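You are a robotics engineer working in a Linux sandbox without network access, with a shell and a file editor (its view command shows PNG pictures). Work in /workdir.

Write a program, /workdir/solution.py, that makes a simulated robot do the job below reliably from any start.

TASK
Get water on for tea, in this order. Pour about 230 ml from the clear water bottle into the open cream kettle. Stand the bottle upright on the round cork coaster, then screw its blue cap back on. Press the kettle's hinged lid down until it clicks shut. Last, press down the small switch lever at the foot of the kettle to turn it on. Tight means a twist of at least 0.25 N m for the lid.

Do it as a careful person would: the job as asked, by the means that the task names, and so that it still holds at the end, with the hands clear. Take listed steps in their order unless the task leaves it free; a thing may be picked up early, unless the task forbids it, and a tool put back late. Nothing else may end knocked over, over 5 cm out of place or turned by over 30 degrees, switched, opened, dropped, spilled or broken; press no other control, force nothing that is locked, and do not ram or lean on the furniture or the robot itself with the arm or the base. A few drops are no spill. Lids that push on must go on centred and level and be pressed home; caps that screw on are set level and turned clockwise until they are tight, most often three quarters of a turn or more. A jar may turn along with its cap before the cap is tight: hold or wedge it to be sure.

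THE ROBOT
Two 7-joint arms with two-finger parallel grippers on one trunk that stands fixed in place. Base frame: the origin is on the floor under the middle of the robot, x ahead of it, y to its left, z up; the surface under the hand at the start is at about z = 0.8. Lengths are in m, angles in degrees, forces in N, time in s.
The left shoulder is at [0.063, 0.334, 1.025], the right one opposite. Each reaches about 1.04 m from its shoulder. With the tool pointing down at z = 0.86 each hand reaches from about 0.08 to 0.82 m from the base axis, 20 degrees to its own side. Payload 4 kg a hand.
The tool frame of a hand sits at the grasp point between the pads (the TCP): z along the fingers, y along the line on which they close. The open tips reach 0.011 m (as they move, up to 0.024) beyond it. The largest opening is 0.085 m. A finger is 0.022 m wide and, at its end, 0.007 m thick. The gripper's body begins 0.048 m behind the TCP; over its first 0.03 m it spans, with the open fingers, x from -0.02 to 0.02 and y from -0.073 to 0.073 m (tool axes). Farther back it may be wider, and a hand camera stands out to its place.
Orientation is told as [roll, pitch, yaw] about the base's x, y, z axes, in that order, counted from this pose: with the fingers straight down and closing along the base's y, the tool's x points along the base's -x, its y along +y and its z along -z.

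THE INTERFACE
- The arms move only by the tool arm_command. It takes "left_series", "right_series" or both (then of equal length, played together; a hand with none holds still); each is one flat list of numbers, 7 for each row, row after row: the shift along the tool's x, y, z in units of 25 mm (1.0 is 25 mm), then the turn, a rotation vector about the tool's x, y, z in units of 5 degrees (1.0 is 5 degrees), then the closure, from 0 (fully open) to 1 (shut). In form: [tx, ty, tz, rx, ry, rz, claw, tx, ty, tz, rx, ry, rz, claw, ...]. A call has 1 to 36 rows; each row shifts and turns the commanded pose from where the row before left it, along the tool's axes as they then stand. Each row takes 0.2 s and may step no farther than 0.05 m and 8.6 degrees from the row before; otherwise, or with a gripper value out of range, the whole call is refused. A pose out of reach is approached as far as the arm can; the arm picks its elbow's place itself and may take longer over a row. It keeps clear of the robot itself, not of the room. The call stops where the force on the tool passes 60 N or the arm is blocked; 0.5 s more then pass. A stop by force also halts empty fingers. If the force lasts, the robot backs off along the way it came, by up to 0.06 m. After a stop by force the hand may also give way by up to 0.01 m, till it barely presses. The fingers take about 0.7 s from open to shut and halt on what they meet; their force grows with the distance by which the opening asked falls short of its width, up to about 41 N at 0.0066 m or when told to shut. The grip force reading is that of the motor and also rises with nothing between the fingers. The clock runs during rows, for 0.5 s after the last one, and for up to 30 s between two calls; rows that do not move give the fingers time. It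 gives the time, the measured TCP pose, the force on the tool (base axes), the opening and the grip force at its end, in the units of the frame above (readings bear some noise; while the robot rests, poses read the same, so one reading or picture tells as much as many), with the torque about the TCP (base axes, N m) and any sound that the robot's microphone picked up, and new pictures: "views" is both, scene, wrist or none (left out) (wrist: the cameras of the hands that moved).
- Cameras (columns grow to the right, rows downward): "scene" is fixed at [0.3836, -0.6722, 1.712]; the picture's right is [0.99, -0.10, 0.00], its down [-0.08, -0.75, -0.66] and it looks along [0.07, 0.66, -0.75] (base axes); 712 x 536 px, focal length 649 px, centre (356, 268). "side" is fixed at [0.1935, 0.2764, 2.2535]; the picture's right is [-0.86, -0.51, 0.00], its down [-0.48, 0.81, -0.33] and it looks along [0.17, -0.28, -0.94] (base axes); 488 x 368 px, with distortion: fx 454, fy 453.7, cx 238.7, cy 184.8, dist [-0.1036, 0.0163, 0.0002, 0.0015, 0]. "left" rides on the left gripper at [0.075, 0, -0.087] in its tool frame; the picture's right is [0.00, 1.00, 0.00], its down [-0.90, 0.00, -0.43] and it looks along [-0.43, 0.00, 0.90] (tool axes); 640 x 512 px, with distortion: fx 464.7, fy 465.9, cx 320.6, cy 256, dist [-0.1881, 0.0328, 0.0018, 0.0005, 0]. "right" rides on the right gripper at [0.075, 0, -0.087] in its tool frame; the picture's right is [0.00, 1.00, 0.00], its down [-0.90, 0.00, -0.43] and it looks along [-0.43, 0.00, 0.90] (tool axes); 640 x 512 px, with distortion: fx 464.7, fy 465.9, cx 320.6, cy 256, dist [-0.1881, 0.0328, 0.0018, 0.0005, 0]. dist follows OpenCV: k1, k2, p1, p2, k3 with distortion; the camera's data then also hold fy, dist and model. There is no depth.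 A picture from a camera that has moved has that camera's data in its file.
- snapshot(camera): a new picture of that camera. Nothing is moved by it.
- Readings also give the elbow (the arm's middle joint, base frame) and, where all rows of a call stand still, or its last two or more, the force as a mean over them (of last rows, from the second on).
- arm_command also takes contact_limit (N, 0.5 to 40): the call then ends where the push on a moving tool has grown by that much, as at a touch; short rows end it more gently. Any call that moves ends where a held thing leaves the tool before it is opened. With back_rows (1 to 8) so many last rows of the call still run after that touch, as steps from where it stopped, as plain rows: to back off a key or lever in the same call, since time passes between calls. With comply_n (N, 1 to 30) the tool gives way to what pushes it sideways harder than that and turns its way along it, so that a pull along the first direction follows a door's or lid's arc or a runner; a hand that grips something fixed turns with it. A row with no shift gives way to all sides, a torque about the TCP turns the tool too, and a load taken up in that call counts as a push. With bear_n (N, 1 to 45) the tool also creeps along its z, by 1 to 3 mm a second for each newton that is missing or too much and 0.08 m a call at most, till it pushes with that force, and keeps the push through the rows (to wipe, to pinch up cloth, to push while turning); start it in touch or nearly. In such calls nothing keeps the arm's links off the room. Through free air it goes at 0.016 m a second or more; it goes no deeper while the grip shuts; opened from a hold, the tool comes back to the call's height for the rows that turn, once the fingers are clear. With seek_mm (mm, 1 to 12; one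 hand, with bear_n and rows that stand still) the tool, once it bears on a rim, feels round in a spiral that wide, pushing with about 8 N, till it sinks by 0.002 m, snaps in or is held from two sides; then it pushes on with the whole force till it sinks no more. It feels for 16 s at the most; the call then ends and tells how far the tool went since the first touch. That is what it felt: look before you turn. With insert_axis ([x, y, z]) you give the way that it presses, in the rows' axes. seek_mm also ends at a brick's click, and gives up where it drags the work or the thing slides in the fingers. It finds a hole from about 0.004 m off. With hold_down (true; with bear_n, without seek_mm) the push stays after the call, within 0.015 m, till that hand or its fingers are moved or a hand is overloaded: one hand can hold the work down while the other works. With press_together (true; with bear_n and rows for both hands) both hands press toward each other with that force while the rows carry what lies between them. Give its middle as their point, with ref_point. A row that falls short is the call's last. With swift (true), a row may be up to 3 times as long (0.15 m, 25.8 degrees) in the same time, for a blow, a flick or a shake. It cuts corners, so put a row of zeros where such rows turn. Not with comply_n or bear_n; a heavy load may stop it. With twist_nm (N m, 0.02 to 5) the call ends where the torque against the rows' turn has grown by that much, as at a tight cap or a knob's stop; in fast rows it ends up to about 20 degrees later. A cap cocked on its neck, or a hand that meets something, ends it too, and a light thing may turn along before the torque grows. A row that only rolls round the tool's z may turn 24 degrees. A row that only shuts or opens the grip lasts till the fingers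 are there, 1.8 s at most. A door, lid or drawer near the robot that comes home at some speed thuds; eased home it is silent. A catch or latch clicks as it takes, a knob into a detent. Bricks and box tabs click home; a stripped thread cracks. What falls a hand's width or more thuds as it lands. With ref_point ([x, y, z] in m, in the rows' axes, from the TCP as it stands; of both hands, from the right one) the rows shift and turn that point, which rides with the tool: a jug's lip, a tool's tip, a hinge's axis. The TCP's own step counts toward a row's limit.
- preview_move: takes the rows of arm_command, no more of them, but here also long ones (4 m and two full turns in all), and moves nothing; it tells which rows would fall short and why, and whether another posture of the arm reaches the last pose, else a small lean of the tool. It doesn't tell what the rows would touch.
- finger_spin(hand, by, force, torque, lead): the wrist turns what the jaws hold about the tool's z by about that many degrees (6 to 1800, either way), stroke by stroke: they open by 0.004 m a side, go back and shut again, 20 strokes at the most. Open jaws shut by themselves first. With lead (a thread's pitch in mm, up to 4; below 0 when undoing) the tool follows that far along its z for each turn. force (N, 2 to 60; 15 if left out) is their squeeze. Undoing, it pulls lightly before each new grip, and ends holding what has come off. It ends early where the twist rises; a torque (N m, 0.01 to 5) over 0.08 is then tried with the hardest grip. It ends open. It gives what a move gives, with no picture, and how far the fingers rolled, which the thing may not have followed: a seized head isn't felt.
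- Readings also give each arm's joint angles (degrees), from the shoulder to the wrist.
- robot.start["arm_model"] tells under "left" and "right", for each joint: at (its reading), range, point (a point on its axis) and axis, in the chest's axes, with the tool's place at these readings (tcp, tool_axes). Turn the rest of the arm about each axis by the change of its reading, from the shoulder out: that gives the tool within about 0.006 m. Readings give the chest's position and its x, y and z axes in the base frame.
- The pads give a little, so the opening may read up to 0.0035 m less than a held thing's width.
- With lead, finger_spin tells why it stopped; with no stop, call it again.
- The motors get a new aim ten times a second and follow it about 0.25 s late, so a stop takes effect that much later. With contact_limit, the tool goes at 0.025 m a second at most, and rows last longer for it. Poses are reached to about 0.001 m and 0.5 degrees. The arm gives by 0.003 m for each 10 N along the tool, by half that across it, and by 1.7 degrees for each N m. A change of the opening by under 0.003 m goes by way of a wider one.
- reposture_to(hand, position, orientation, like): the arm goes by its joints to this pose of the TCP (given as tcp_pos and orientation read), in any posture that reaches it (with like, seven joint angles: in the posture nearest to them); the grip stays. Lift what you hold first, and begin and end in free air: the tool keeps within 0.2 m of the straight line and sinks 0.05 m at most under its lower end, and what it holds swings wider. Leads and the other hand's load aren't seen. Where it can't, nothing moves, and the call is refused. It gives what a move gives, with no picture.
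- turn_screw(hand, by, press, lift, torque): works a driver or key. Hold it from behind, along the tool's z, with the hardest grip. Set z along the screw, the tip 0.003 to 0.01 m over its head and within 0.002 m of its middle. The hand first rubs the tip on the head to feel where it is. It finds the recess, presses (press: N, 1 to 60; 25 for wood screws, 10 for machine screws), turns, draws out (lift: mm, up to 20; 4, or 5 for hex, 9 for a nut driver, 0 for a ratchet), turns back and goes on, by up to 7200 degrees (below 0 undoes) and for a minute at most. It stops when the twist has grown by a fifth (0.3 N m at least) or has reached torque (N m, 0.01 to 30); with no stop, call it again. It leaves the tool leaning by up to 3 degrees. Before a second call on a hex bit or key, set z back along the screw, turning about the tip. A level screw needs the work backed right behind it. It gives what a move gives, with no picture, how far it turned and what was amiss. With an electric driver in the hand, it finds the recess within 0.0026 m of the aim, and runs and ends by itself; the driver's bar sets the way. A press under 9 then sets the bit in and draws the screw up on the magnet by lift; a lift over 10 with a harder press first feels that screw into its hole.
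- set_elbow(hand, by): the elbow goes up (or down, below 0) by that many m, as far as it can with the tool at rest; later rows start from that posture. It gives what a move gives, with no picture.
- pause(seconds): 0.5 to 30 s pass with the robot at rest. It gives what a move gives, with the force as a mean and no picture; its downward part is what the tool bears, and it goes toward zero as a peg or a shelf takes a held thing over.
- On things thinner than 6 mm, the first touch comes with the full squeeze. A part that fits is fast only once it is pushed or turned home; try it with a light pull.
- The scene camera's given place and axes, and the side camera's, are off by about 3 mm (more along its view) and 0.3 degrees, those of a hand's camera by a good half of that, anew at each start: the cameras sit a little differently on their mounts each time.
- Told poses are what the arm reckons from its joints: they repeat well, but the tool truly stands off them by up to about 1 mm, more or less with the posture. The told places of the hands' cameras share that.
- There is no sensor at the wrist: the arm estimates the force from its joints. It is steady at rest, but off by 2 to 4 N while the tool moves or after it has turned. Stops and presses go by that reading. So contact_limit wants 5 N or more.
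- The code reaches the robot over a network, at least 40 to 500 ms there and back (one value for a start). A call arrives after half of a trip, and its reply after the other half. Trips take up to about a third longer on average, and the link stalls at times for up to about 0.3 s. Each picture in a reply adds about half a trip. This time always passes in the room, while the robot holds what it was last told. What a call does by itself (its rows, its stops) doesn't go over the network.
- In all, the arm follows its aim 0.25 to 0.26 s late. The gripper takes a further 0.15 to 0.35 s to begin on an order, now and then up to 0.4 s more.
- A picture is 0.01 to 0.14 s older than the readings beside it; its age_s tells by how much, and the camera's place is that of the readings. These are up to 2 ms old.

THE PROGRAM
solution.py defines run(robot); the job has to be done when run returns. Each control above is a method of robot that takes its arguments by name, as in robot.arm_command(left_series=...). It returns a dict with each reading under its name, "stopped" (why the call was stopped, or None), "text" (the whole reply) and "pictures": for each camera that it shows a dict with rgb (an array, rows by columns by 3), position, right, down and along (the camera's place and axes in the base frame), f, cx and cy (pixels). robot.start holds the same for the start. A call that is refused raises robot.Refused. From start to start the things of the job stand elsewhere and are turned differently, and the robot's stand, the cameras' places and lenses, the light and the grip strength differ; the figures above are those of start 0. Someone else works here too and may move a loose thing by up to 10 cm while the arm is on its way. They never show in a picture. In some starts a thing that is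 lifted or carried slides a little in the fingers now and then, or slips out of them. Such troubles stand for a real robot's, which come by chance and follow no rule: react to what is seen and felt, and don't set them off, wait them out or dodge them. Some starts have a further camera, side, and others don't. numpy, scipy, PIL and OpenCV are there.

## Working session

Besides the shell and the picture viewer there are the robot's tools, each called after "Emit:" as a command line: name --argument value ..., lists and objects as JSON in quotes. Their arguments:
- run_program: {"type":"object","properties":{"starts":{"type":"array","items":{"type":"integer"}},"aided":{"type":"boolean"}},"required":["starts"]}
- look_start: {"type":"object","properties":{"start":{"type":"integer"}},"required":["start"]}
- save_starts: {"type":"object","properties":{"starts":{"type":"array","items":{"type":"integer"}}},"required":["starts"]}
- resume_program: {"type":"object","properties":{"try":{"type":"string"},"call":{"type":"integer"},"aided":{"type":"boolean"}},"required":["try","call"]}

Start 0 reads:
clock: 0.0
left_tcp_pos: [0.373, 0.0492, 1.2211]
left_orientation: [0.0, 0.0, 0.0]
left_contact_force: [0.0, 0.0, 0.0]
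left_wrist_torque: [0.0, 0.0, 0.0]
left_gripper_width: 0.0853
left_grip_force: 0.1
left_joint angles: [38.9, 17.2, -4.7, 53.6, 1.5, 109.2, 137.1]
left_elbow: [0.1602, 0.2561, 1.4271]
right_tcp_pos: [0.3252, -0.1889, 1.2214]
right_orientation: [0.0, 0.0, 0.0]
right_contact_force: [0.0, 0.0, 0.0]
right_wrist_torque: [0.0, 0.0, 0.0]
right_gripper_width: 0.0853
right_grip_force: 0.0
right_joint angles: [34.7, -0.5, 6.8, 74.8, 0.1, 105.7, 152.2]
right_elbow: [0.06, -0.3361, 1.4459]
chest position: [0.0, -0.0001, 1.0247]
chest axes: [[1.0, -0.0002, 0.0], [0.0002, 1.0, 0.0], [0.0, 0.0, 1.0]]
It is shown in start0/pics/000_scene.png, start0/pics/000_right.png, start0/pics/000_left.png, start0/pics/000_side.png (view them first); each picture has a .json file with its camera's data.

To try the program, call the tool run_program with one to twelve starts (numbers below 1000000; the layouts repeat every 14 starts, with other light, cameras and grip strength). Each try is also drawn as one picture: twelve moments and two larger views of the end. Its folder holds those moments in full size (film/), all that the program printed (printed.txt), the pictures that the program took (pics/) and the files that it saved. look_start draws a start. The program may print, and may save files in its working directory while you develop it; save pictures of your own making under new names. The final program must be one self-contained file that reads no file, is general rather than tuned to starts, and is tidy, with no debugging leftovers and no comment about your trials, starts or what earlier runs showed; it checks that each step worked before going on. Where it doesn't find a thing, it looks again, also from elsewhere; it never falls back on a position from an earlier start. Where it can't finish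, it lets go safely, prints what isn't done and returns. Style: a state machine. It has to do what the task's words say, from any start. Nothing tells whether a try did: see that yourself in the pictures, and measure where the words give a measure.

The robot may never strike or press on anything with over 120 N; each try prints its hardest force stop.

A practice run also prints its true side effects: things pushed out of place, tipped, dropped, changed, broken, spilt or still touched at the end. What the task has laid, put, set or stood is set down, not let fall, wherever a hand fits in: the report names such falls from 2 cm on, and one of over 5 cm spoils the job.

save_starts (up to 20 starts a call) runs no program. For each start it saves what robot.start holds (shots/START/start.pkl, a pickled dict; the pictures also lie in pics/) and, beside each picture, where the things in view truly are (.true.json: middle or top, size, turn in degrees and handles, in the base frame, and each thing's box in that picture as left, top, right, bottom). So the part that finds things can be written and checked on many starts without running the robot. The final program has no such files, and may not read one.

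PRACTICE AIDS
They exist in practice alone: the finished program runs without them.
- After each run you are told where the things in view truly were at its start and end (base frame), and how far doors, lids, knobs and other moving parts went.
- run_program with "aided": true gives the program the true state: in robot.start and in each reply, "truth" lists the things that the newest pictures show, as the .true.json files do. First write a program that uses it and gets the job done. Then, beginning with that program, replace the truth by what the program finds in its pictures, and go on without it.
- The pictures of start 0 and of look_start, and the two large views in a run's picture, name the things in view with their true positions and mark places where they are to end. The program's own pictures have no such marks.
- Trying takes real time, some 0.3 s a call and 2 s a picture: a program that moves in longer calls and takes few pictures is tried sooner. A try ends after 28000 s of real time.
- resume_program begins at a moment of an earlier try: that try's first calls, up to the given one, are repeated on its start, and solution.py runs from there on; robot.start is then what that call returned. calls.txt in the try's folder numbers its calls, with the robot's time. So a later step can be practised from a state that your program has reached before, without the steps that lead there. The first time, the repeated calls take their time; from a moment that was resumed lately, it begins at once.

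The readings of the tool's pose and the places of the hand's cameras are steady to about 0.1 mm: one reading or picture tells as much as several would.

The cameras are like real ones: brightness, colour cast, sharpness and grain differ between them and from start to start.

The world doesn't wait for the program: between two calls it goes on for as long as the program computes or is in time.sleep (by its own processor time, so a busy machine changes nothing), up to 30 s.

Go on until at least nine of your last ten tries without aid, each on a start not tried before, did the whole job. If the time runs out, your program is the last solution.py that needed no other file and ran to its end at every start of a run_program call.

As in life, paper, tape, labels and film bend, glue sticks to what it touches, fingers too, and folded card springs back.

```bash
cd /workdir; ls -laR . | head -60; for f in start0/pics/*.json; do echo $f; cat $f; echo; done; nproc; python3 -V; pip list 2>/dev/null
```

```text
.:
total 16
drwxr-xr-x  4 agent agent 4096 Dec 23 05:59 .
drwxr-xr-x 22 root  root  4096 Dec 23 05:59 ..
drwxr-xr-x  2 agent agent 4096 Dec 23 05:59 pics
drwxr-xr-x  3 agent agent 4096 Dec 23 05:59 start0

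./pics:
total 8
drwxr-xr-x 2 agent agent 4096 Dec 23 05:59 .
drwxr-xr-x 4 agent agent 4096 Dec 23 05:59 ..

./start0:
total 12
drwxr-xr-x 3 agent agent 4096 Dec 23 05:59 .
drwxr-xr-x 4 agent agent 4096 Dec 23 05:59 ..
drwxr-xr-x 2 agent agent 4096 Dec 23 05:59 pics

./start0/pics:
total 1584
drwxr-xr-x 2 agent agent   4096 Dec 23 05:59 .
drwxr-xr-x 3 agent agent   4096 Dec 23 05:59 ..
-rw-r--r-- 1 agent agent    274 Jan  1  1970 000_left.json
-rw-r--r-- 1 agent agent 381713 Jan  1  1970 000_left.png
-rw-r--r-- 1 agent agent    276 Jan  1  1970 000_right.json
-rw-r--r-- 1 agent agent 427289 Jan  1  1970 000_right.png
-rw-r--r-- 1 agent agent    198 Jan  1  1970 000_scene.json
-rw-r--r-- 1 agent agent 500668 Jan  1  1970 000_scene.png
-rw-r--r-- 1 agent agent    275 Jan  1  1970 000_side.json
-rw-r--r-- 1 agent agent 276876 Jan  1  1970 000_side.png
start0/pics/000_left.json
{"position": [0.2979, 0.049, 1.3091], "right": [-0.0009, 1.0, -0.0011], "down": [0.9026, 0.0013, 0.4307], "along": [0.4307, -0.0006, -0.9026], "f": 464.7, "cx": 320.6, "cy": 256.0, "fy": 465.9, "dist": [-0.1881, 0.0328, 0.0018, 0.0005, 0], "model": "radial", "age_s": 0.048}
start0/pics/000_right.json
{"position": [0.2509, -0.1894, 1.3084], "right": [-0.0005, 1.0, -0.0003], "down": [0.9024, 0.0006, 0.4309], "along": [0.4309, -0.0001, -0.9024], "f": 464.7, "cx": 320.6, "cy": 256.0, "fy": 465.9, "dist": [-0.1881, 0.0328, 0.0018, 0.0005, 0], "model": "radial", "age_s": 0.033}
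start0/pics/000_scene.json
{"position": [0.3836, -0.6722, 1.712], "right": [0.9947, -0.1028, 0.0], "down": [-0.0773, -0.7484, -0.6588], "along": [0.0677, 0.6553, -0.7524], "f": 649.0, "cx": 356.0, "cy": 268.0, "age_s": 0.048}
start0/pics/000_side.json
{"position": [0.1935, 0.2764, 2.2535], "right": [-0.8619, -0.507, 0.0], "down": [-0.4787, 0.8138, -0.3296], "along": [0.1671, -0.2841, -0.9441], "f": 454.0, "cx": 238.7, "cy": 184.8, "fy": 453.7, "dist": [-0.1036, 0.0163, 0.0002, 0.0015, 0], "model": "radial", "age_s": 0.04}
2
Python 3.13.15
```

View /workdir/start0/pics/000_scene.png

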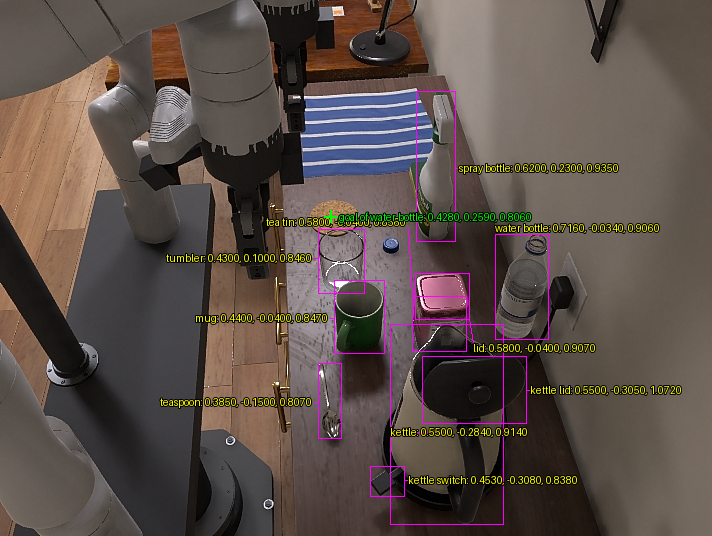

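View /workdir/start0/pics/000_right.png

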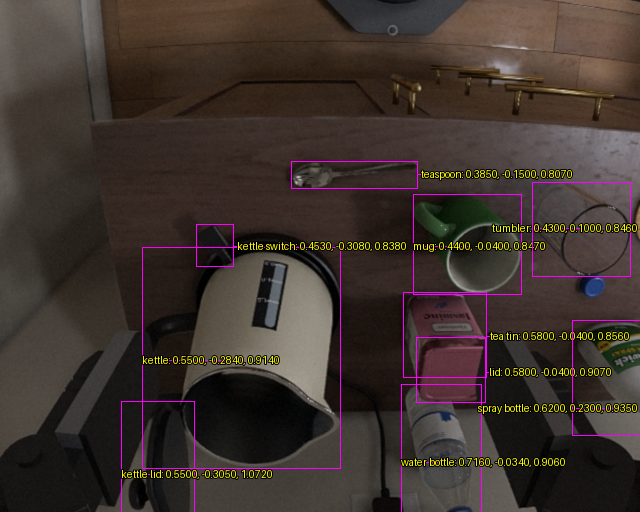

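View /workdir/start0/pics/000_left.png

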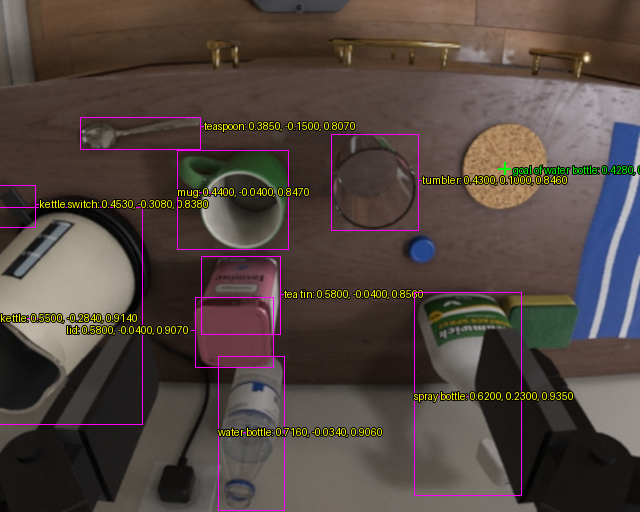

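View /workdir/start0/pics/000_side.png

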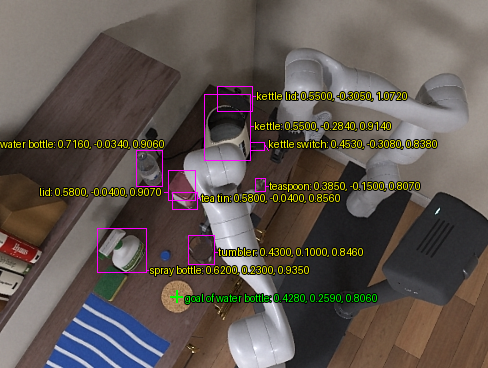

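Emit:
save_starts --starts '[0,1,2,3,4,5,6,7,8,9,10,11,12,13,14,15,16,17,18,19]'

```text
shots/0: start.pkl, pics/000_scene.true.json, pics/000_right.true.json, pics/000_left.true.json, pics/000_side.true.json
shots/1: start.pkl, pics/000_scene.true.json, pics/000_right.true.json, pics/000_left.true.json, pics/000_side.true.json
shots/2: start.pkl, pics/000_scene.true.json, pics/000_right.true.json, pics/000_left.true.json, pics/000_side.true.json
shots/3: start.pkl, pics/000_scene.true.json, pics/000_right.true.json, pics/000_left.true.json, pics/000_side.true.json
shots/4: start.pkl, pics/000_scene.true.json, pics/000_right.true.json, pics/000_left.true.json, pics/000_side.true.json
shots/5: start.pkl, pics/000_scene.true.json, pics/000_right.true.json, pics/000_left.true.json, pics/000_side.true.json
shots/6: start.pkl, pics/000_scene.true.json, pics/000_right.true.json, pics/000_left.true.json, pics/000_side.true.json
shots/7: start.pkl, pics/000_scene.true.json, pics/000_right.true.json, pics/000_left.true.json, pics/000_side.true.json
shots/8: start.pkl, pics/000_scene.true.json, pics/000_right.true.json, pics/000_left.true.json, pics/000_side.true.json
shots/9: start.pkl, pics/000_scene.true.json, pics/000_right.true.json, pics/000_left.true.json, pics/000_side.true.json
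shots/10: start.pkl, pics/000_scene.true.json, pics/000_right.true.json, pics/000_left.true.json, pics/000_side.true.json
shots/11: start.pkl, pics/000_scene.true.json, pics/000_right.true.json, pics/000_left.true.json, pics/000_side.true.json
shots/12: start.pkl, pics/000_scene.true.json, pics/000_right.true.json, pics/000_left.true.json, pics/000_side.true.json
shots/13: start.pkl, pics/000_scene.true.json, pics/000_right.true.json, pics/000_left.true.json, pics/000_side.true.json
shots/14: start.pkl, pics/000_scene.true.json, pics/000_right.true.json, pics/000_left.true.json, pics/000_side.true.json
shots/15: start.pkl, pics/000_scene.true.json, pics/000_right.true.json, pics/000_left.true.json, pics/000_side.true.json
shots/16: start.pkl, pics/000_scene.true.json, pics/000_right.true.json, pics/000_left.true.json, pics/000_side.true.json
shots/17: start.pkl, pics/000_scene.true.json, pics/000_right.true.json, pics/000_left.true.json, pics/000_side.true.json
shots/18: start.pkl, pics/000_scene.true.json, pics/000_right.true.json, pics/000_left.true.json, pics/000_side.true.json
shots/19: start.pkl, pics/000_scene.true.json, pics/000_right.true.json, pics/000_left.true.json, pics/000_side.true.json
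```

```bash
cd /workdir; ls -R shots/0; cat shots/0/pics/000_scene.true.json; echo; cat shots/0/pics/000_left.true.json; python3 -c "
import pickle,numpy as np
s=pickle.load(open('shots/0/start.pkl','rb'))
for k,v in s.items():
    if k=='pictures':
        for c,p in v.items(): print(c,{a:(b.shape if hasattr(b,'shape') else b) for a,b in p.items()})
    else: print(k,':',v)
import cv2,scipy,PIL; print(cv2.__version__,scipy.__version__,np.__version__,PIL.__version__)
"; python3 -c "import matplotlib; print(matplotlib.__version__)"; python3 -c "import sklearn"; python3 -c "import torch"; python3 -c "import mujoco"; free -g; which gcc g++
```

```text
shots/0:
pics
start.pkl

shots/0/pics:
000_left.json
000_left.png
000_left.true.json
000_right.json
000_right.png
000_right.true.json
000_scene.json
000_scene.png
000_scene.true.json
000_side.json
000_side.png
000_side.true.json
{"time_s": 0.0, "things": [{"name": "water bottle", "centre": [0.716, -0.034, 0.906], "size": [0.064, 0.064, 0.213], "yaw": 76.0, "tilt": 0, "foot_top_z": [0.8, 1.013], "box": [495, 234, 548, 339]}, {"name": "kettle", "centre": [0.55, -0.284, 0.914], "size": [0.219, 0.156, 0.196], "yaw": -90.0, "tilt": 0, "foot_top_z": [0.816, 1.012], "handles": [[0.55, -0.377, 0.929]], "box": [390, 324, 503, 524]}, {"name": "coaster", "top": [0.428, 0.259, 0.806], "size": [0.08, 0.08], "yaw": 88.0}, {"name": "kettle lid", "centre": [0.55, -0.305, 1.072], "handles": [[0.55, -0.327, 1.092]], "moves": "turns", "axis": [1.0, 0.0, 0.0], "pivot": [0.55, -0.314, 1.015], "now": 82.0, "shut_open": [0.0, 82.0], "box": [422, 356, 526, 423]}, {"name": "kettle switch", "centre": [0.453, -0.308, 0.838], "handles": [[0.449, -0.31, 0.842]], "moves": "turns", "axis": [0.5, -0.87, 0.0], "pivot": [0.487, -0.288, 0.838], "now": 0.0, "shut_open":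 [0.0, 14.0], "box": [370, 466, 404, 496]}, {"name": "lid", "centre": [0.58, -0.04, 0.907], "size": [0.082, 0.082, 0.018], "yaw": -90.0, "tilt": 0, "foot_top_z": [0.898, 0.916], "box": [415, 273, 469, 319]}, {"name": "mug", "centre": [0.44, -0.04, 0.847], "size": [0.116, 0.078, 0.095], "yaw": -120.0, "tilt": 0, "foot_top_z": [0.8, 0.895], "handles": [[0.413, -0.087, 0.855]], "box": [334, 280, 384, 353]}, {"name": "tumbler", "centre": [0.43, 0.1, 0.846], "size": [0.08, 0.078, 0.092], "yaw": -90.0, "tilt": 0, "foot_top_z": [0.8, 0.892], "box": [318, 229, 364, 293]}, {"name": "teaspoon", "centre": [0.385, -0.15, 0.807], "size": [0.14, 0.029, 0.014], "yaw": -85.0, "tilt": 0, "foot_top_z": [0.8, 0.814], "handles": [[0.383, -0.131, 0.807]], "box": [318, 363, 341, 438]}, {"name": "tea tin", "centre": [0.58, -0.04, 0.856], "size": [0.074, 0.074, 0.113], "yaw": -90.0, "tilt": 0, "foot_top_z": [0.8, 0.913], "box": [412, 296, 466, 351]}, {"name": "spray bottle", "centre": [0.62, 0.23, 0.935], "size": [0.111, 0.058, 0.27], "yaw": -90.0, "tilt": 0, "foot_top_z": [0.8, 1.07], "box": [416, 91, 455, 241]}]}
{"time_s": 0.0, "things": [{"name": "water bottle", "centre": [0.716, -0.034, 0.906], "size": [0.064, 0.064, 0.213], "yaw": 76.0, "tilt": 0, "foot_top_z": [0.8, 1.013], "box": [218, 356, 284, 510]}, {"name": "kettle", "centre": [0.55, -0.284, 0.914], "size": [0.219, 0.156, 0.196], "yaw": -90.0, "tilt": 0, "foot_top_z": [0.816, 1.012], "handles": [[0.55, -0.377, 0.929]], "box": [-24, 207, 142, 424]}, {"name": "coaster", "top": [0.428, 0.259, 0.806], "size": [0.08, 0.08], "yaw": 88.0}, {"name": "kettle lid", "centre": [0.55, -0.305, 1.072], "handles": [[0.55, -0.327, 1.092]], "moves": "turns", "axis": [1.0, 0.0, 0.0], "pivot": [0.55, -0.314, 1.015], "now": 82.0, "shut_open": [0.0, 82.0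]}, {"name": "kettle switch", "centre": [0.453, -0.308, 0.838], "handles": [[0.449, -0.31, 0.842]], "moves": "turns", "axis": [0.5, -0.87, 0.0], "pivot": [0.487, -0.288, 0.838], "now": 0.0, "shut_open": [0.0, 14.0], "box": [-2, 185, 35, 227]}, {"name": "lid", "centre": [0.58, -0.04, 0.907], "size": [0.082, 0.082, 0.018], "yaw": -90.0, "tilt": 0, "foot_top_z": [0.898, 0.916], "box": [195, 297, 273, 367]}, {"name": "mug", "centre": [0.44, -0.04, 0.847], "size": [0.116, 0.078, 0.095], "yaw": -120.0, "tilt": 0, "foot_top_z": [0.8, 0.895], "handles": [[0.413, -0.087, 0.855]], "box": [177, 150, 288, 249]}, {"name": "tumbler", "centre": [0.43, 0.1, 0.846], "size": [0.08, 0.078, 0.092], "yaw": -90.0, "tilt": 0, "foot_top_z": [0.8, 0.892], "box": [331, 134, 418, 230]}, {"name": "teaspoon", "centre": [0.385, -0.15, 0.807], "size": [0.14, 0.029, 0.014], "yaw": -85.0, "tilt": 0, "foot_top_z": [0.8, 0.814], "handles": [[0.383, -0.131, 0.807]], "box": [80, 117, 200, 149]}, {"name": "tea tin", "centre": [0.58, -0.04, 0.856], "size": [0.074, 0.074, 0.113], "yaw": -90.0, "tilt": 0, "foot_top_z": [0.8, 0.913], "box": [201, 256, 280, 334]}, {"name": "spray bottle", "centre": [0.62, 0.23, 0.935], "size": [0.111, 0.058, 0.27], "yaw": -90.0, "tilt": 0, "foot_top_z": [0.8, 1.07], "box": [414, 292, 521, 495]}]}stopped : None
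text : clock: 0.0
left_tcp_pos: [0.373, 0.0492, 1.2211]
left_orientation: [0.0, 0.0, 0.0]
left_contact_force: [0.0, 0.0, 0.0]
left_wrist_torque: [0.0, 0.0, 0.0]
left_gripper_width: 0.0853
left_grip_force: 0.1
left_joint angles: [38.9, 17.2, -4.7, 53.6, 1.5, 109.2, 137.1]
left_elbow: [0.1602, 0.2561, 1.4271]
right_tcp_pos: [0.3252, -0.1889, 1.2214]
right_orientation: [0.0, 0.0, 0.0]
right_contact_force: [0.0, 0.0, 0.0]
right_wrist_torque: [0.0, 0.0, 0.0]
right_gripper_width: 0.0853
right_grip_force: 0.0
right_joint angles: [34.7, -0.5, 6.8, 74.8, 0.1, 105.7, 152.2]
right_elbow: [0.06, -0.3361, 1.4459]
chest position: [0.0, -0.0001, 1.0247]
chest axes: [[1.0, -0.0002, 0.0], [0.0002, 1.0, 0.0], [0.0, 0.0, 1.0]]
clock : 0.0
left_tcp_pos : [0.373, 0.0492, 1.2211]
left_orientation : [0.0, 0.0, 0.0]
left_contact_force : [0.0, 0.0, 0.0]
left_wrist_torque : [0.0, 0.0, 0.0]
left_gripper_width : 0.0853
left_grip_force : 0.1
left_joint angles : [38.9, 17.2, -4.7, 53.6, 1.5, 109.2, 137.1]
left_elbow : [0.1602, 0.2561, 1.4271]
right_tcp_pos : [0.3252, -0.1889, 1.2214]
right_orientation : [0.0, 0.0, 0.0]
right_contact_force : [0.0, 0.0, 0.0]
right_wrist_torque : [0.0, 0.0, 0.0]
right_gripper_width : 0.0853
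right_grip_force : 0.0
right_joint angles : [34.7, -0.5, 6.8, 74.8, 0.1, 105.7, 152.2]
right_elbow : [0.06, -0.3361, 1.4459]
chest position : [0.0, -0.0001, 1.0247]
chest axes : [[1.0, -0.0002, 0.0], [0.0002, 1.0, 0.0], [0.0, 0.0, 1.0]]
scene {'position': (3,), 'right': (3,), 'down': (3,), 'along': (3,), 'f': 649.0, 'cx': 356.0, 'cy': 268.0, 'age_s': 0.048, 'rgb': (536, 712, 3)}
right {'position': (3,), 'right': (3,), 'down': (3,), 'along': (3,), 'f': 464.7, 'cx': 320.6, 'cy': 256.0, 'fy': 465.9, 'dist': (5,), 'model': 'radial', 'age_s': 0.033, 'rgb': (512, 640, 3)}
left {'position': (3,), 'right': (3,), 'down': (3,), 'along': (3,), 'f': 464.7, 'cx': 320.6, 'cy': 256.0, 'fy': 465.9, 'dist': (5,), 'model': 'radial', 'age_s': 0.048, 'rgb': (512, 640, 3)}
side {'position': (3,), 'right': (3,), 'down': (3,), 'along': (3,), 'f': 454.0, 'cx': 238.7, 'cy': 184.8, 'fy': 453.7, 'dist': (5,), 'model': 'radial', 'age_s': 0.04, 'rgb': (368, 488, 3)}
arm_model : {'left': {'at': [38.88, 17.21, -4.67, 53.6, 1.46, 109.19, 137.14], 'range': [[-175.0, 175.0], [-126.0, 126.0], [-175.0, 175.0], [2.0, 145.0], [-175.0, 175.0], [-117.0, 117.0], [-175.0, 175.0]], 'point': [[0.06, 0.33, -0.1284], [0.0634, 0.3342, 0.0], [0.1158, 0.3001, 0.201], [0.1599, 0.2563, 0.4021], [0.2998, 0.1179, 0.4709], [0.373, 0.0497, 0.5058], [0.373, 0.0495, 0.3383]], 'axis': [[0.0, 0.0, -1.0], [0.6277, 0.7785, 0.0], [0.2304, -0.1858, 0.9552], [0.6861, 0.7271, -0.0241], [0.6921, -0.6422, 0.3294], [0.6802, 0.733, 0.0], [0.0005, -0.0005, -1.0]], 'slides': [False, False, False, False, False, False, False], 'tcp': [0.3731, 0.0494, 0.1963], 'tool_axes': [[-1.0, -0.0001, -0.0005], [-0.0001, 1.0, -0.0005], [0.0005, -0.0005, -1.0]]}, 'right': {'at': [34.65, -0.55, 6.82, 74.81, 0.07, 105.68, 152.17], 'range': [[-175.0, 175.0],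 [-126.0, 126.0], [-175.0, 175.0], [2.0, 145.0], [-175.0, 175.0], [-117.0, 117.0], [-175.0, 175.0]], 'point': [[0.06, -0.33, -0.1284], [0.0631, -0.3344, 0.0], [0.065, -0.3408, 0.2104], [0.0604, -0.3363, 0.4207], [0.2349, -0.2371, 0.4773], [0.325, -0.1894, 0.506], [0.325, -0.1891, 0.3385]], 'axis': [[0.0, 0.0, 1.0], [-0.5686, 0.8226, 0.0], [0.0079, 0.0054, -1.0], [-0.4668, 0.8843, 0.0011], [-0.8514, -0.4491, -0.2711], [-0.4665, 0.8845, 0.0], [-0.0008, -0.0004, 1.0]], 'slides': [False, False, False, False, False, False, False], 'tcp': [0.3251, -0.1891, 0.1965], 'tool_axes': [[-1.0, 0.0004, -0.0008], [0.0004, 1.0, 0.0004], [0.0008, 0.0004, -1.0]]}}
4.12.0 1.16.1 2.3.5 12.3.0
               total        used        free      shared  buff/cache   available
Mem:               3           0           3           0           0           3
Swap:              0           0           0Traceback (most recent call last):
  File "<string>", line 1, in <module>
    import matplotlib; print(matplotlib.__version__)
    ^^^^^^^^^^^^^^^^^
ModuleNotFoundError: No module named 'matplotlib'
Traceback (most recent call last):
  File "<string>", line 1, in <module>
    import sklearn
ModuleNotFoundError: No module named 'sklearn'
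Traceback (most recent call last):
  File "<string>", line 1, in <module>
    import torch
ModuleNotFoundError: No module named 'torch'
which: no gcc in (/usr/local/sbin:/usr/local/bin:/usr/sbin:/usr/bin:/sbin:/bin)
which: no g++ in (/usr/local/sbin:/usr/local/bin:/usr/sbin:/usr/bin:/sbin:/bin)
```

```bash
cd /workdir; cat > summ.py <<'E'
import json,glob,pickle,sys
for s in map(int,sys.argv[1:]):
    th={}
    for f in glob.glob(f'shots/{s}/pics/*.true.json'):
        for t in json.load(open(f))['things']: th[t['name']]=t
    st=pickle.load(open(f'shots/{s}/start.pkl','rb'))
    print('==',s,list(st['pictures']),'L',st['left_tcp_pos'],'R',st['right_tcp_pos'],'chest',st['chest position'],'cam',st['pictures']['scene']['position'])
    for n,t in th.items():
        print('  ',n,t.get('centre',t.get('top')),t.get('size',''),t.get('yaw',''),t.get('foot_top_z',''),*(['piv',t['pivot'],t['axis'],t['now'],t['handles']] if 'pivot' in t else []))
E
python3 summ.py 0 1 2 3 4 5 6 7 8 9 10 11 12 13 14 15
```

```text
== 0 ['scene', 'right', 'left', 'side'] L [0.373, 0.0492, 1.2211] R [0.3252, -0.1889, 1.2214] chest [0.0, -0.0001, 1.0247] cam [ 0.3836 -0.6722  1.712 ]
   water bottle [0.716, -0.034, 0.906] [0.064, 0.064, 0.213] 76.0 [0.8, 1.013]
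   kettle [0.55, -0.284, 0.914] [0.219, 0.156, 0.196] -90.0 [0.816, 1.012]
   coaster [0.428, 0.259, 0.806] [0.08, 0.08] 88.0 
   kettle lid [0.55, -0.305, 1.072]    piv [0.55, -0.314, 1.015] [1.0, 0.0, 0.0] 82.0 [[0.55, -0.327, 1.092]]
   kettle switch [0.453, -0.308, 0.838]    piv [0.487, -0.288, 0.838] [0.5, -0.87, 0.0] 0.0 [[0.449, -0.31, 0.842]]
   lid [0.58, -0.04, 0.907] [0.082, 0.082, 0.018] -90.0 [0.898, 0.916]
   mug [0.44, -0.04, 0.847] [0.116, 0.078, 0.095] -120.0 [0.8, 0.895]
   tumbler [0.43, 0.1, 0.846] [0.08, 0.078, 0.092] -90.0 [0.8, 0.892]
   teaspoon [0.385, -0.15, 0.807] [0.14, 0.029, 0.014] -85.0 [0.8, 0.814]
   tea tin [0.58, -0.04, 0.856] [0.074, 0.074, 0.113] -90.0 [0.8, 0.913]
   spray bottle [0.62, 0.23, 0.935] [0.111, 0.058, 0.27] -90.0 [0.8, 1.07]
== 1 ['scene', 'right', 'left', 'side'] L [0.3314, 0.551, 1.2207] R [0.3363, -0.1679, 1.2208] chest [0.0, 0.0001, 1.0248] cam [0.3124 0.8568 2.1187]
   water bottle [0.773, 0.127, 0.906] [0.064, 0.064, 0.213] -108.0 [0.8, 1.013]
   kettle [0.65, -0.234, 0.914] [0.219, 0.156, 0.196] -90.0 [0.816, 1.012]
   coaster [0.476, 0.31, 0.806] [0.08, 0.08] -93.0 
   kettle lid [0.65, -0.255, 1.072]    piv [0.65, -0.264, 1.015] [1.0, 0.0, 0.0] 82.0 [[0.65, -0.277, 1.092]]
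   kettle switch [0.553, -0.258, 0.838]    piv [0.587, -0.238, 0.838] [0.5, -0.87, 0.0] 0.0 [[0.549, -0.26, 0.842]]
   teaspoon [0.485, -0.1, 0.807] [0.14, 0.029, 0.014] -85.0 [0.8, 0.814]
== 2 ['scene', 'right', 'left', 'side'] L [0.363, 0.0991, 1.2209] R [0.3345, -0.1734, 1.2212] chest [-0.0, 0.0001, 1.0248] cam [0.2107 1.164  2.2011]
   water bottle [0.669, 0.131, 0.906] [0.064, 0.064, 0.213] 5.0 [0.8, 1.013]
   kettle [0.55, -0.234, 0.914] [0.219, 0.156, 0.196] -90.0 [0.816, 1.012]
   coaster [0.408, 0.293, 0.806] [0.08, 0.08] -109.0 
   kettle lid [0.55, -0.255, 1.072]    piv [0.55, -0.264, 1.015] [1.0, 0.0, 0.0] 82.0 [[0.55, -0.277, 1.092]]
   kettle switch [0.453, -0.258, 0.838]    piv [0.487, -0.238, 0.838] [0.5, -0.87, 0.0] 0.0 [[0.449, -0.26, 0.842]]
   lid [0.58, 0.01, 0.907] [0.082, 0.082, 0.018] -90.0 [0.898, 0.916]
   spray bottle trigger [0.62, 0.317, 1.025]    piv [0.62, 0.312, 1.048] [-1.0, 0.0, 0.0] -0.0 [[0.62, 0.323, 1.02]]
   mug [0.44, 0.01, 0.847] [0.116, 0.078, 0.095] -120.0 [0.8, 0.895]
   tumbler [0.43, 0.15, 0.846] [0.08, 0.078, 0.092] -90.0 [0.8, 0.892]
   teaspoon [0.385, -0.1, 0.807] [0.14, 0.029, 0.014] -85.0 [0.8, 0.814]
   tea tin [0.58, 0.01, 0.856] [0.074, 0.074, 0.113] -90.0 [0.8, 0.913]
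== 3 ['scene', 'right', 'left', 'side'] L [0.3693, 0.0706, 1.2209] R [0.3235, -0.192, 1.2209] chest [0.0002, 0.0002, 1.0249] cam [ 0.5905 -0.6798  1.6835]
   water bottle [0.701, 0.12, 0.906] [0.064, 0.064, 0.213] 88.0 [0.8, 1.013]
   kettle [0.65, -0.284, 0.914] [0.219, 0.156, 0.196] -90.0 [0.816, 1.012]
   coaster [0.525, 0.263, 0.806] [0.08, 0.08] -25.0 
   kettle lid [0.65, -0.305, 1.072]    piv [0.65, -0.314, 1.015] [1.0, 0.0, 0.0] 82.0 [[0.65, -0.327, 1.092]]
   kettle switch [0.553, -0.308, 0.838]    piv [0.587, -0.288, 0.838] [0.5, -0.87, 0.0] 0.0 [[0.549, -0.31, 0.842]]
   tumbler [0.53, 0.1, 0.846] [0.08, 0.078, 0.092] -90.0 [0.8, 0.892]
   mug [0.54, -0.04, 0.847] [0.116, 0.078, 0.095] -120.0 [0.8, 0.895]
   teaspoon [0.485, -0.15, 0.807] [0.14, 0.029, 0.014] -85.0 [0.8, 0.814]
   spray bottle trigger [0.72, 0.267, 1.025]    piv [0.72, 0.262, 1.048] [-1.0, 0.0, 0.0] -0.0 [[0.72, 0.273, 1.02]]
== 4 ['scene', 'right', 'left', 'side'] L [0.332, 0.5504, 1.221] R [0.3275, -0.185, 1.2208] chest [0.0, -0.0, 1.0247] cam [ 0.669  -0.4351  1.8197]
   water bottle [0.702, 0.113, 0.906] [0.064, 0.064, 0.213] -32.0 [0.8, 1.013]
   kettle [0.6, -0.234, 0.914] [0.219, 0.156, 0.196] -90.0 [0.816, 1.012]
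   coaster [0.447, 0.356, 0.806] [0.08, 0.08] -84.0 
   kettle lid [0.6, -0.255, 1.072]    piv [0.6, -0.264, 1.015] [1.0, 0.0, 0.0] 82.0 [[0.6, -0.277, 1.092]]
   kettle switch [0.503, -0.258, 0.838]    piv [0.537, -0.238, 0.838] [0.5, -0.87, 0.0] 0.0 [[0.499, -0.26, 0.842]]
   teaspoon [0.435, -0.1, 0.807] [0.14, 0.029, 0.014] -85.0 [0.8, 0.814]
== 5 ['scene', 'right', 'left', 'side'] L [0.3358, 0.1686, 1.2211] R [0.3522, -0.1324, 1.2426] chest [-0.0, 0.0001, 1.0248] cam [ 0.2007 -0.5494  1.6065]
   water bottle [0.802, 0.168, 0.906] [0.064, 0.064, 0.213] -47.0 [0.8, 1.013]
   kettle [0.65, -0.184, 0.914] [0.219, 0.156, 0.196] -90.0 [0.816, 1.012]
   coaster [0.583, 0.396, 0.806] [0.08, 0.08] 22.0 
   kettle lid [0.651, -0.205, 1.072]    piv [0.65, -0.214, 1.015] [1.0, 0.0, 0.0] 82.0 [[0.65, -0.227, 1.092]]
   kettle switch [0.553, -0.208, 0.838]    piv [0.587, -0.188, 0.838] [0.5, -0.87, 0.0] 0.0 [[0.549, -0.21, 0.842]]
   tumbler [0.53, 0.2, 0.846] [0.08, 0.078, 0.092] -90.0 [0.8, 0.892]
   mug [0.54, 0.06, 0.847] [0.116, 0.078, 0.095] -120.0 [0.8, 0.895]
== 6 ['scene', 'right', 'left', 'side'] L [0.3334, 0.5483, 1.2209] R [0.315, -0.2051, 1.2212] chest [-0.0, -0.0001, 1.025] cam [ 0.4934 -0.5943  1.7075]
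   water bottle [0.741, 0.116, 0.906] [0.064, 0.064, 0.213] -107.0 [0.8, 1.013]
   kettle [0.6, -0.233, 0.914] [0.219, 0.156, 0.196] -90.0 [0.816, 1.012]
   coaster [0.443, 0.304, 0.806] [0.08, 0.08] -103.0 
   kettle lid [0.601, -0.255, 1.072]    piv [0.6, -0.264, 1.015] [1.0, 0.0, 0.0] 82.0 [[0.6, -0.276, 1.092]]
   kettle switch [0.503, -0.257, 0.838]    piv [0.537, -0.238, 0.838] [0.5, -0.87, 0.0] 0.0 [[0.499, -0.26, 0.842]]
   teaspoon [0.435, -0.1, 0.807] [0.14, 0.029, 0.014] -85.0 [0.8, 0.814]
== 7 ['scene', 'right', 'left', 'side'] L [0.3569, 0.5151, 1.2211] R [0.3129, -0.209, 1.2207] chest [0.0, -0.0001, 1.0248] cam [ 0.5997 -0.6183  1.7072]
   water bottle [0.697, -0.008, 0.906] [0.064, 0.064, 0.213] -5.0 [0.8, 1.013]
   kettle [0.55, -0.284, 0.914] [0.219, 0.156, 0.196] -90.0 [0.816, 1.012]
   coaster [0.466, 0.32, 0.806] [0.08, 0.08] 70.0 
   kettle lid [0.55, -0.305, 1.072]    piv [0.55, -0.314, 1.015] [1.0, 0.0, 0.0] 82.0 [[0.55, -0.327, 1.092]]
   kettle switch [0.453, -0.308, 0.838]    piv [0.487, -0.288, 0.838] [0.5, -0.87, 0.0] 0.0 [[0.449, -0.31, 0.842]]
   teaspoon [0.385, -0.15, 0.807] [0.14, 0.029, 0.014] -85.0 [0.8, 0.814]
   mug [0.44, -0.04, 0.847] [0.116, 0.078, 0.095] -120.0 [0.8, 0.895]
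   lid [0.58, -0.04, 0.907] [0.082, 0.082, 0.018] -90.0 [0.898, 0.916]
== 8 ['scene', 'right', 'left', 'side'] L [0.3345, 0.5466, 1.2211] R [0.3284, -0.1846, 1.2211] chest [0.0001, -0.0, 1.0247] cam [ 0.5154 -0.5419  1.7562]
   water bottle [0.705, 0.111, 0.906] [0.064, 0.064, 0.213] 23.0 [0.8, 1.013]
   kettle [0.6, -0.234, 0.914] [0.219, 0.156, 0.196] -90.0 [0.816, 1.012]
   coaster [0.449, 0.269, 0.806] [0.08, 0.08] -64.0 
   kettle lid [0.6, -0.255, 1.072]    piv [0.6, -0.264, 1.015] [1.0, 0.0, 0.0] 82.0 [[0.6, -0.277, 1.092]]
   kettle switch [0.503, -0.258, 0.838]    piv [0.537, -0.238, 0.838] [0.5, -0.87, 0.0] 0.0 [[0.499, -0.26, 0.842]]
   teaspoon [0.435, -0.1, 0.807] [0.14, 0.029, 0.014] -85.0 [0.8, 0.814]
== 9 ['scene', 'right', 'left', 'side'] L [0.3511, 0.5248, 1.221] R [0.3089, -0.2144, 1.2201] chest [-0.0001, -0.0, 1.0247] cam [ 0.3787 -0.5984  1.7603]
   water bottle [0.793, 0.023, 0.906] [0.064, 0.064, 0.213] 173.0 [0.8, 1.013]
   kettle [0.65, -0.284, 0.914] [0.219, 0.156, 0.196] -90.0 [0.816, 1.012]
   coaster [0.529, 0.286, 0.806] [0.08, 0.08] 64.0 
   kettle lid [0.65, -0.305, 1.072]    piv [0.65, -0.314, 1.015] [1.0, 0.0, 0.0] 82.0 [[0.65, -0.327, 1.092]]
   kettle switch [0.553, -0.308, 0.838]    piv [0.587, -0.288, 0.838] [0.5, -0.87, 0.0] 0.0 [[0.549, -0.31, 0.842]]
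== 10 ['scene', 'right', 'left', 'side'] L [0.3241, 0.5591, 1.2211] R [0.3412, -0.1582, 1.2207] chest [0.0003, 0.0001, 1.0246] cam [ 0.6733 -0.5565  1.7957]
   water bottle [0.812, 0.177, 0.906] [0.064, 0.064, 0.213] 130.0 [0.8, 1.013]
   kettle [0.65, -0.234, 0.914] [0.219, 0.156, 0.196] -90.0 [0.816, 1.012]
   coaster [0.598, 0.355, 0.806] [0.08, 0.08] -138.0 
   kettle lid [0.65, -0.255, 1.072]    piv [0.65, -0.264, 1.015] [1.0, 0.0, 0.0] 82.0 [[0.65, -0.277, 1.092]]
   kettle switch [0.553, -0.258, 0.838]    piv [0.587, -0.238, 0.838] [0.5, -0.87, 0.0] 0.0 [[0.549, -0.26, 0.842]]
   teaspoon [0.485, -0.1, 0.807] [0.14, 0.029, 0.014] -85.0 [0.8, 0.814]
== 11 ['scene', 'right', 'left', 'side'] L [0.3627, 0.1013, 1.2208] R [0.3261, -0.1877, 1.2211] chest [-0.0001, -0.0002, 1.0247] cam [ 0.0709 -0.647   1.5957]
   water bottle [0.696, -0.037, 0.906] [0.064, 0.064, 0.213] 100.0 [0.8, 1.013]
   kettle [0.55, -0.284, 0.914] [0.219, 0.156, 0.196] -90.0 [0.816, 1.012]
   coaster [0.444, 0.284, 0.806] [0.08, 0.08] 66.0 
   kettle lid [0.55, -0.305, 1.072]    piv [0.55, -0.314, 1.015] [1.0, 0.0, 0.0] 82.0 [[0.55, -0.327, 1.092]]
   kettle switch [0.453, -0.308, 0.838]    piv [0.487, -0.288, 0.838] [0.5, -0.87, 0.0] 0.0 [[0.449, -0.31, 0.842]]
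   tumbler [0.43, 0.1, 0.846] [0.08, 0.078, 0.092] -90.0 [0.8, 0.892]
   lid [0.58, -0.04, 0.907] [0.082, 0.082, 0.018] -90.0 [0.898, 0.916]
   mug [0.44, -0.04, 0.847] [0.116, 0.078, 0.095] -120.0 [0.8, 0.895]
   teaspoon [0.385, -0.15, 0.807] [0.14, 0.029, 0.014] -85.0 [0.8, 0.814]
   spray bottle [0.62, 0.23, 0.935] [0.111, 0.058, 0.27] -90.0 [0.8, 1.07]
== 12 ['scene', 'right', 'left', 'side'] L [0.3351, 0.1698, 1.2215] R [0.3544, -0.1257, 1.2209] chest [0.0001, 0.0, 1.0249] cam [0.2698 1.0265 1.8776]
   water bottle [0.61, 0.206, 0.906] [0.064, 0.064, 0.213] 136.0 [0.8, 1.013]
   kettle [0.55, -0.184, 0.914] [0.219, 0.156, 0.196] -90.0 [0.816, 1.012]
   coaster [0.43, 0.398, 0.806] [0.08, 0.08] 17.0 
   kettle lid [0.551, -0.205, 1.072]    piv [0.55, -0.214, 1.015] [1.0, 0.0, 0.0] 82.0 [[0.55, -0.227, 1.092]]
   kettle switch [0.453, -0.208, 0.838]    piv [0.487, -0.188, 0.838] [0.5, -0.87, 0.0] 0.0 [[0.449, -0.21, 0.842]]
   spray bottle trigger [0.62, 0.367, 1.025]    piv [0.62, 0.362, 1.048] [-1.0, 0.0, 0.0] -0.0 [[0.62, 0.373, 1.02]]
   tumbler [0.43, 0.2, 0.846] [0.08, 0.078, 0.092] -90.0 [0.8, 0.892]
   mug [0.44, 0.06, 0.847] [0.116, 0.078, 0.095] -120.0 [0.8, 0.895]
   lid [0.58, 0.06, 0.907] [0.082, 0.082, 0.018] -90.0 [0.898, 0.916]
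   teaspoon [0.385, -0.05, 0.807] [0.14, 0.029, 0.014] -85.0 [0.8, 0.814]
== 13 ['scene', 'right', 'left', 'side'] L [0.366, 0.0852, 1.2206] R [0.3221, -0.1944, 1.221] chest [-0.0002, -0.0001, 1.0247] cam [0.2975 0.5826 1.7056]
   water bottle [0.745, 0.015, 0.906] [0.064, 0.064, 0.213] -173.0 [0.8, 1.013]
   kettle [0.6, -0.284, 0.914] [0.219, 0.156, 0.196] -90.0 [0.816, 1.012]
   coaster [0.499, 0.287, 0.806] [0.08, 0.08] 32.0 
   kettle lid [0.6, -0.305, 1.072]    piv [0.6, -0.314, 1.015] [1.0, 0.0, 0.0] 82.0 [[0.6, -0.327, 1.092]]
   kettle switch [0.503, -0.308, 0.838]    piv [0.537, -0.288, 0.838] [0.5, -0.87, 0.0] 0.0 [[0.499, -0.31, 0.842]]
   spray bottle trigger [0.67, 0.267, 1.025]    piv [0.67, 0.262, 1.048] [-1.0, 0.0, 0.0] -0.0 [[0.67, 0.273, 1.02]]
   tumbler [0.48, 0.1, 0.846] [0.08, 0.078, 0.092] -90.0 [0.8, 0.892]
   mug [0.49, -0.04, 0.847] [0.116, 0.078, 0.095] -120.0 [0.8, 0.895]
   lid [0.63, -0.04, 0.907] [0.082, 0.082, 0.018] -90.0 [0.898, 0.916]
   teaspoon [0.435, -0.15, 0.807] [0.14, 0.029, 0.014] -85.0 [0.8, 0.814]
== 14 ['scene', 'right', 'left', 'side'] L [0.3728, 0.049, 1.2213] R [0.3155, -0.2057, 1.2207] chest [-0.0002, 0.0001, 1.0249] cam [ 0.3639 -0.5628  1.8012]
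   water bottle [0.716, -0.034, 0.906] [0.064, 0.064, 0.213] 76.0 [0.8, 1.013]
   kettle [0.55, -0.283, 0.914] [0.219, 0.156, 0.196] -90.0 [0.816, 1.012]
   coaster [0.428, 0.259, 0.806] [0.08, 0.08] 89.0 
   kettle lid [0.551, -0.305, 1.072]    piv [0.55, -0.314, 1.015] [1.0, 0.0, 0.0] 82.0 [[0.55, -0.326, 1.092]]
   kettle switch [0.453, -0.307, 0.838]    piv [0.487, -0.288, 0.838] [0.5, -0.87, 0.0] 0.0 [[0.449, -0.31, 0.842]]
   spray bottle trigger [0.62, 0.267, 1.025]    piv [0.62, 0.263, 1.048] [-1.0, 0.0, 0.0] -0.0 [[0.62, 0.274, 1.02]]
   lid [0.58, -0.04, 0.907] [0.082, 0.082, 0.018] -90.0 [0.898, 0.916]
   mug [0.44, -0.04, 0.847] [0.116, 0.078, 0.095] -120.0 [0.8, 0.895]
   tumbler [0.43, 0.1, 0.846] [0.08, 0.078, 0.092] -90.0 [0.8, 0.892]
   teaspoon [0.385, -0.15, 0.807] [0.14, 0.029, 0.014] -85.0 [0.8, 0.814]
   tea tin [0.58, -0.04, 0.856] [0.074, 0.074, 0.113] -90.0 [0.8, 0.913]
   spray bottle [0.62, 0.23, 0.935] [0.111, 0.058, 0.27] -90.0 [0.8, 1.07]
== 15 ['scene', 'right', 'left', 'side'] L [0.3521, 0.132, 1.221] R [0.3458, -0.1483, 1.2207] chest [-0.0, -0.0, 1.0249] cam [0.2732 0.7651 2.0213]
   water bottle [0.773, 0.127, 0.906] [0.064, 0.064, 0.213] -108.0 [0.8, 1.013]
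   kettle [0.65, -0.234, 0.914] [0.219, 0.156, 0.196] -90.0 [0.816, 1.012]
   coaster [0.476, 0.31, 0.806] [0.08, 0.08] -93.0 
   kettle lid [0.65, -0.255, 1.072]    piv [0.65, -0.264, 1.015] [1.0, 0.0, 0.0] 82.0 [[0.65, -0.277, 1.092]]
   kettle switch [0.553, -0.258, 0.838]    piv [0.587, -0.238, 0.838] [0.5, -0.87, 0.0] 0.0 [[0.549, -0.26, 0.842]]
   tumbler [0.53, 0.15, 0.846] [0.08, 0.078, 0.092] -90.0 [0.8, 0.892]
   teaspoon [0.485, -0.1, 0.807] [0.14, 0.029, 0.014] -85.0 [0.8, 0.814]
   mug [0.54, 0.01, 0.847] [0.116, 0.078, 0.095] -120.0 [0.8, 0.895]
```

```bash
cd /workdir; mkdir -p v; cat > mont.py <<'E'
import sys,cv2,numpy as np
def mont(files,out,cols,w,labels=None):
    ims=[]
    for i,f in enumerate(files):
        im=cv2.imread(f) if isinstance(f,str) else f
        h=int(im.shape[0]*w/im.shape[1]); im=cv2.resize(im,(w,h),interpolation=cv2.INTER_AREA if w<im.shape[1] else cv2.INTER_CUBIC)
        if labels: cv2.putText(im,str(labels[i]),(4,16),0,0.55,(0,255,255),2)
        ims.append(im)
    H=max(i.shape[0] for i in ims)
    ims=[np.pad(i,((0,H-i.shape[0]),(0,0),(0,0))) for i in ims]
    while len(ims)%cols: ims.append(np.zeros_like(ims[0]))
    cv2.imwrite(out,np.vstack([np.hstack(ims[i:i+cols]) for i in range(0,len(ims),cols)]))
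if __name__=='__main__':
    mont(sys.argv[4:],sys.argv[1],int(sys.argv[2]),int(sys.argv[3]),[f[-28:] for f in sys.argv[4:]])
E
python3 mont.py v/a.png 3 640 shots/{1,2,3,4,5,6}/pics/000_scene.png;  python3 mont.py v/b.png 3 640 shots/{7,8,9,10,11,12,13,14,15}/pics/000_scene.png
```

```text
(no output)
```

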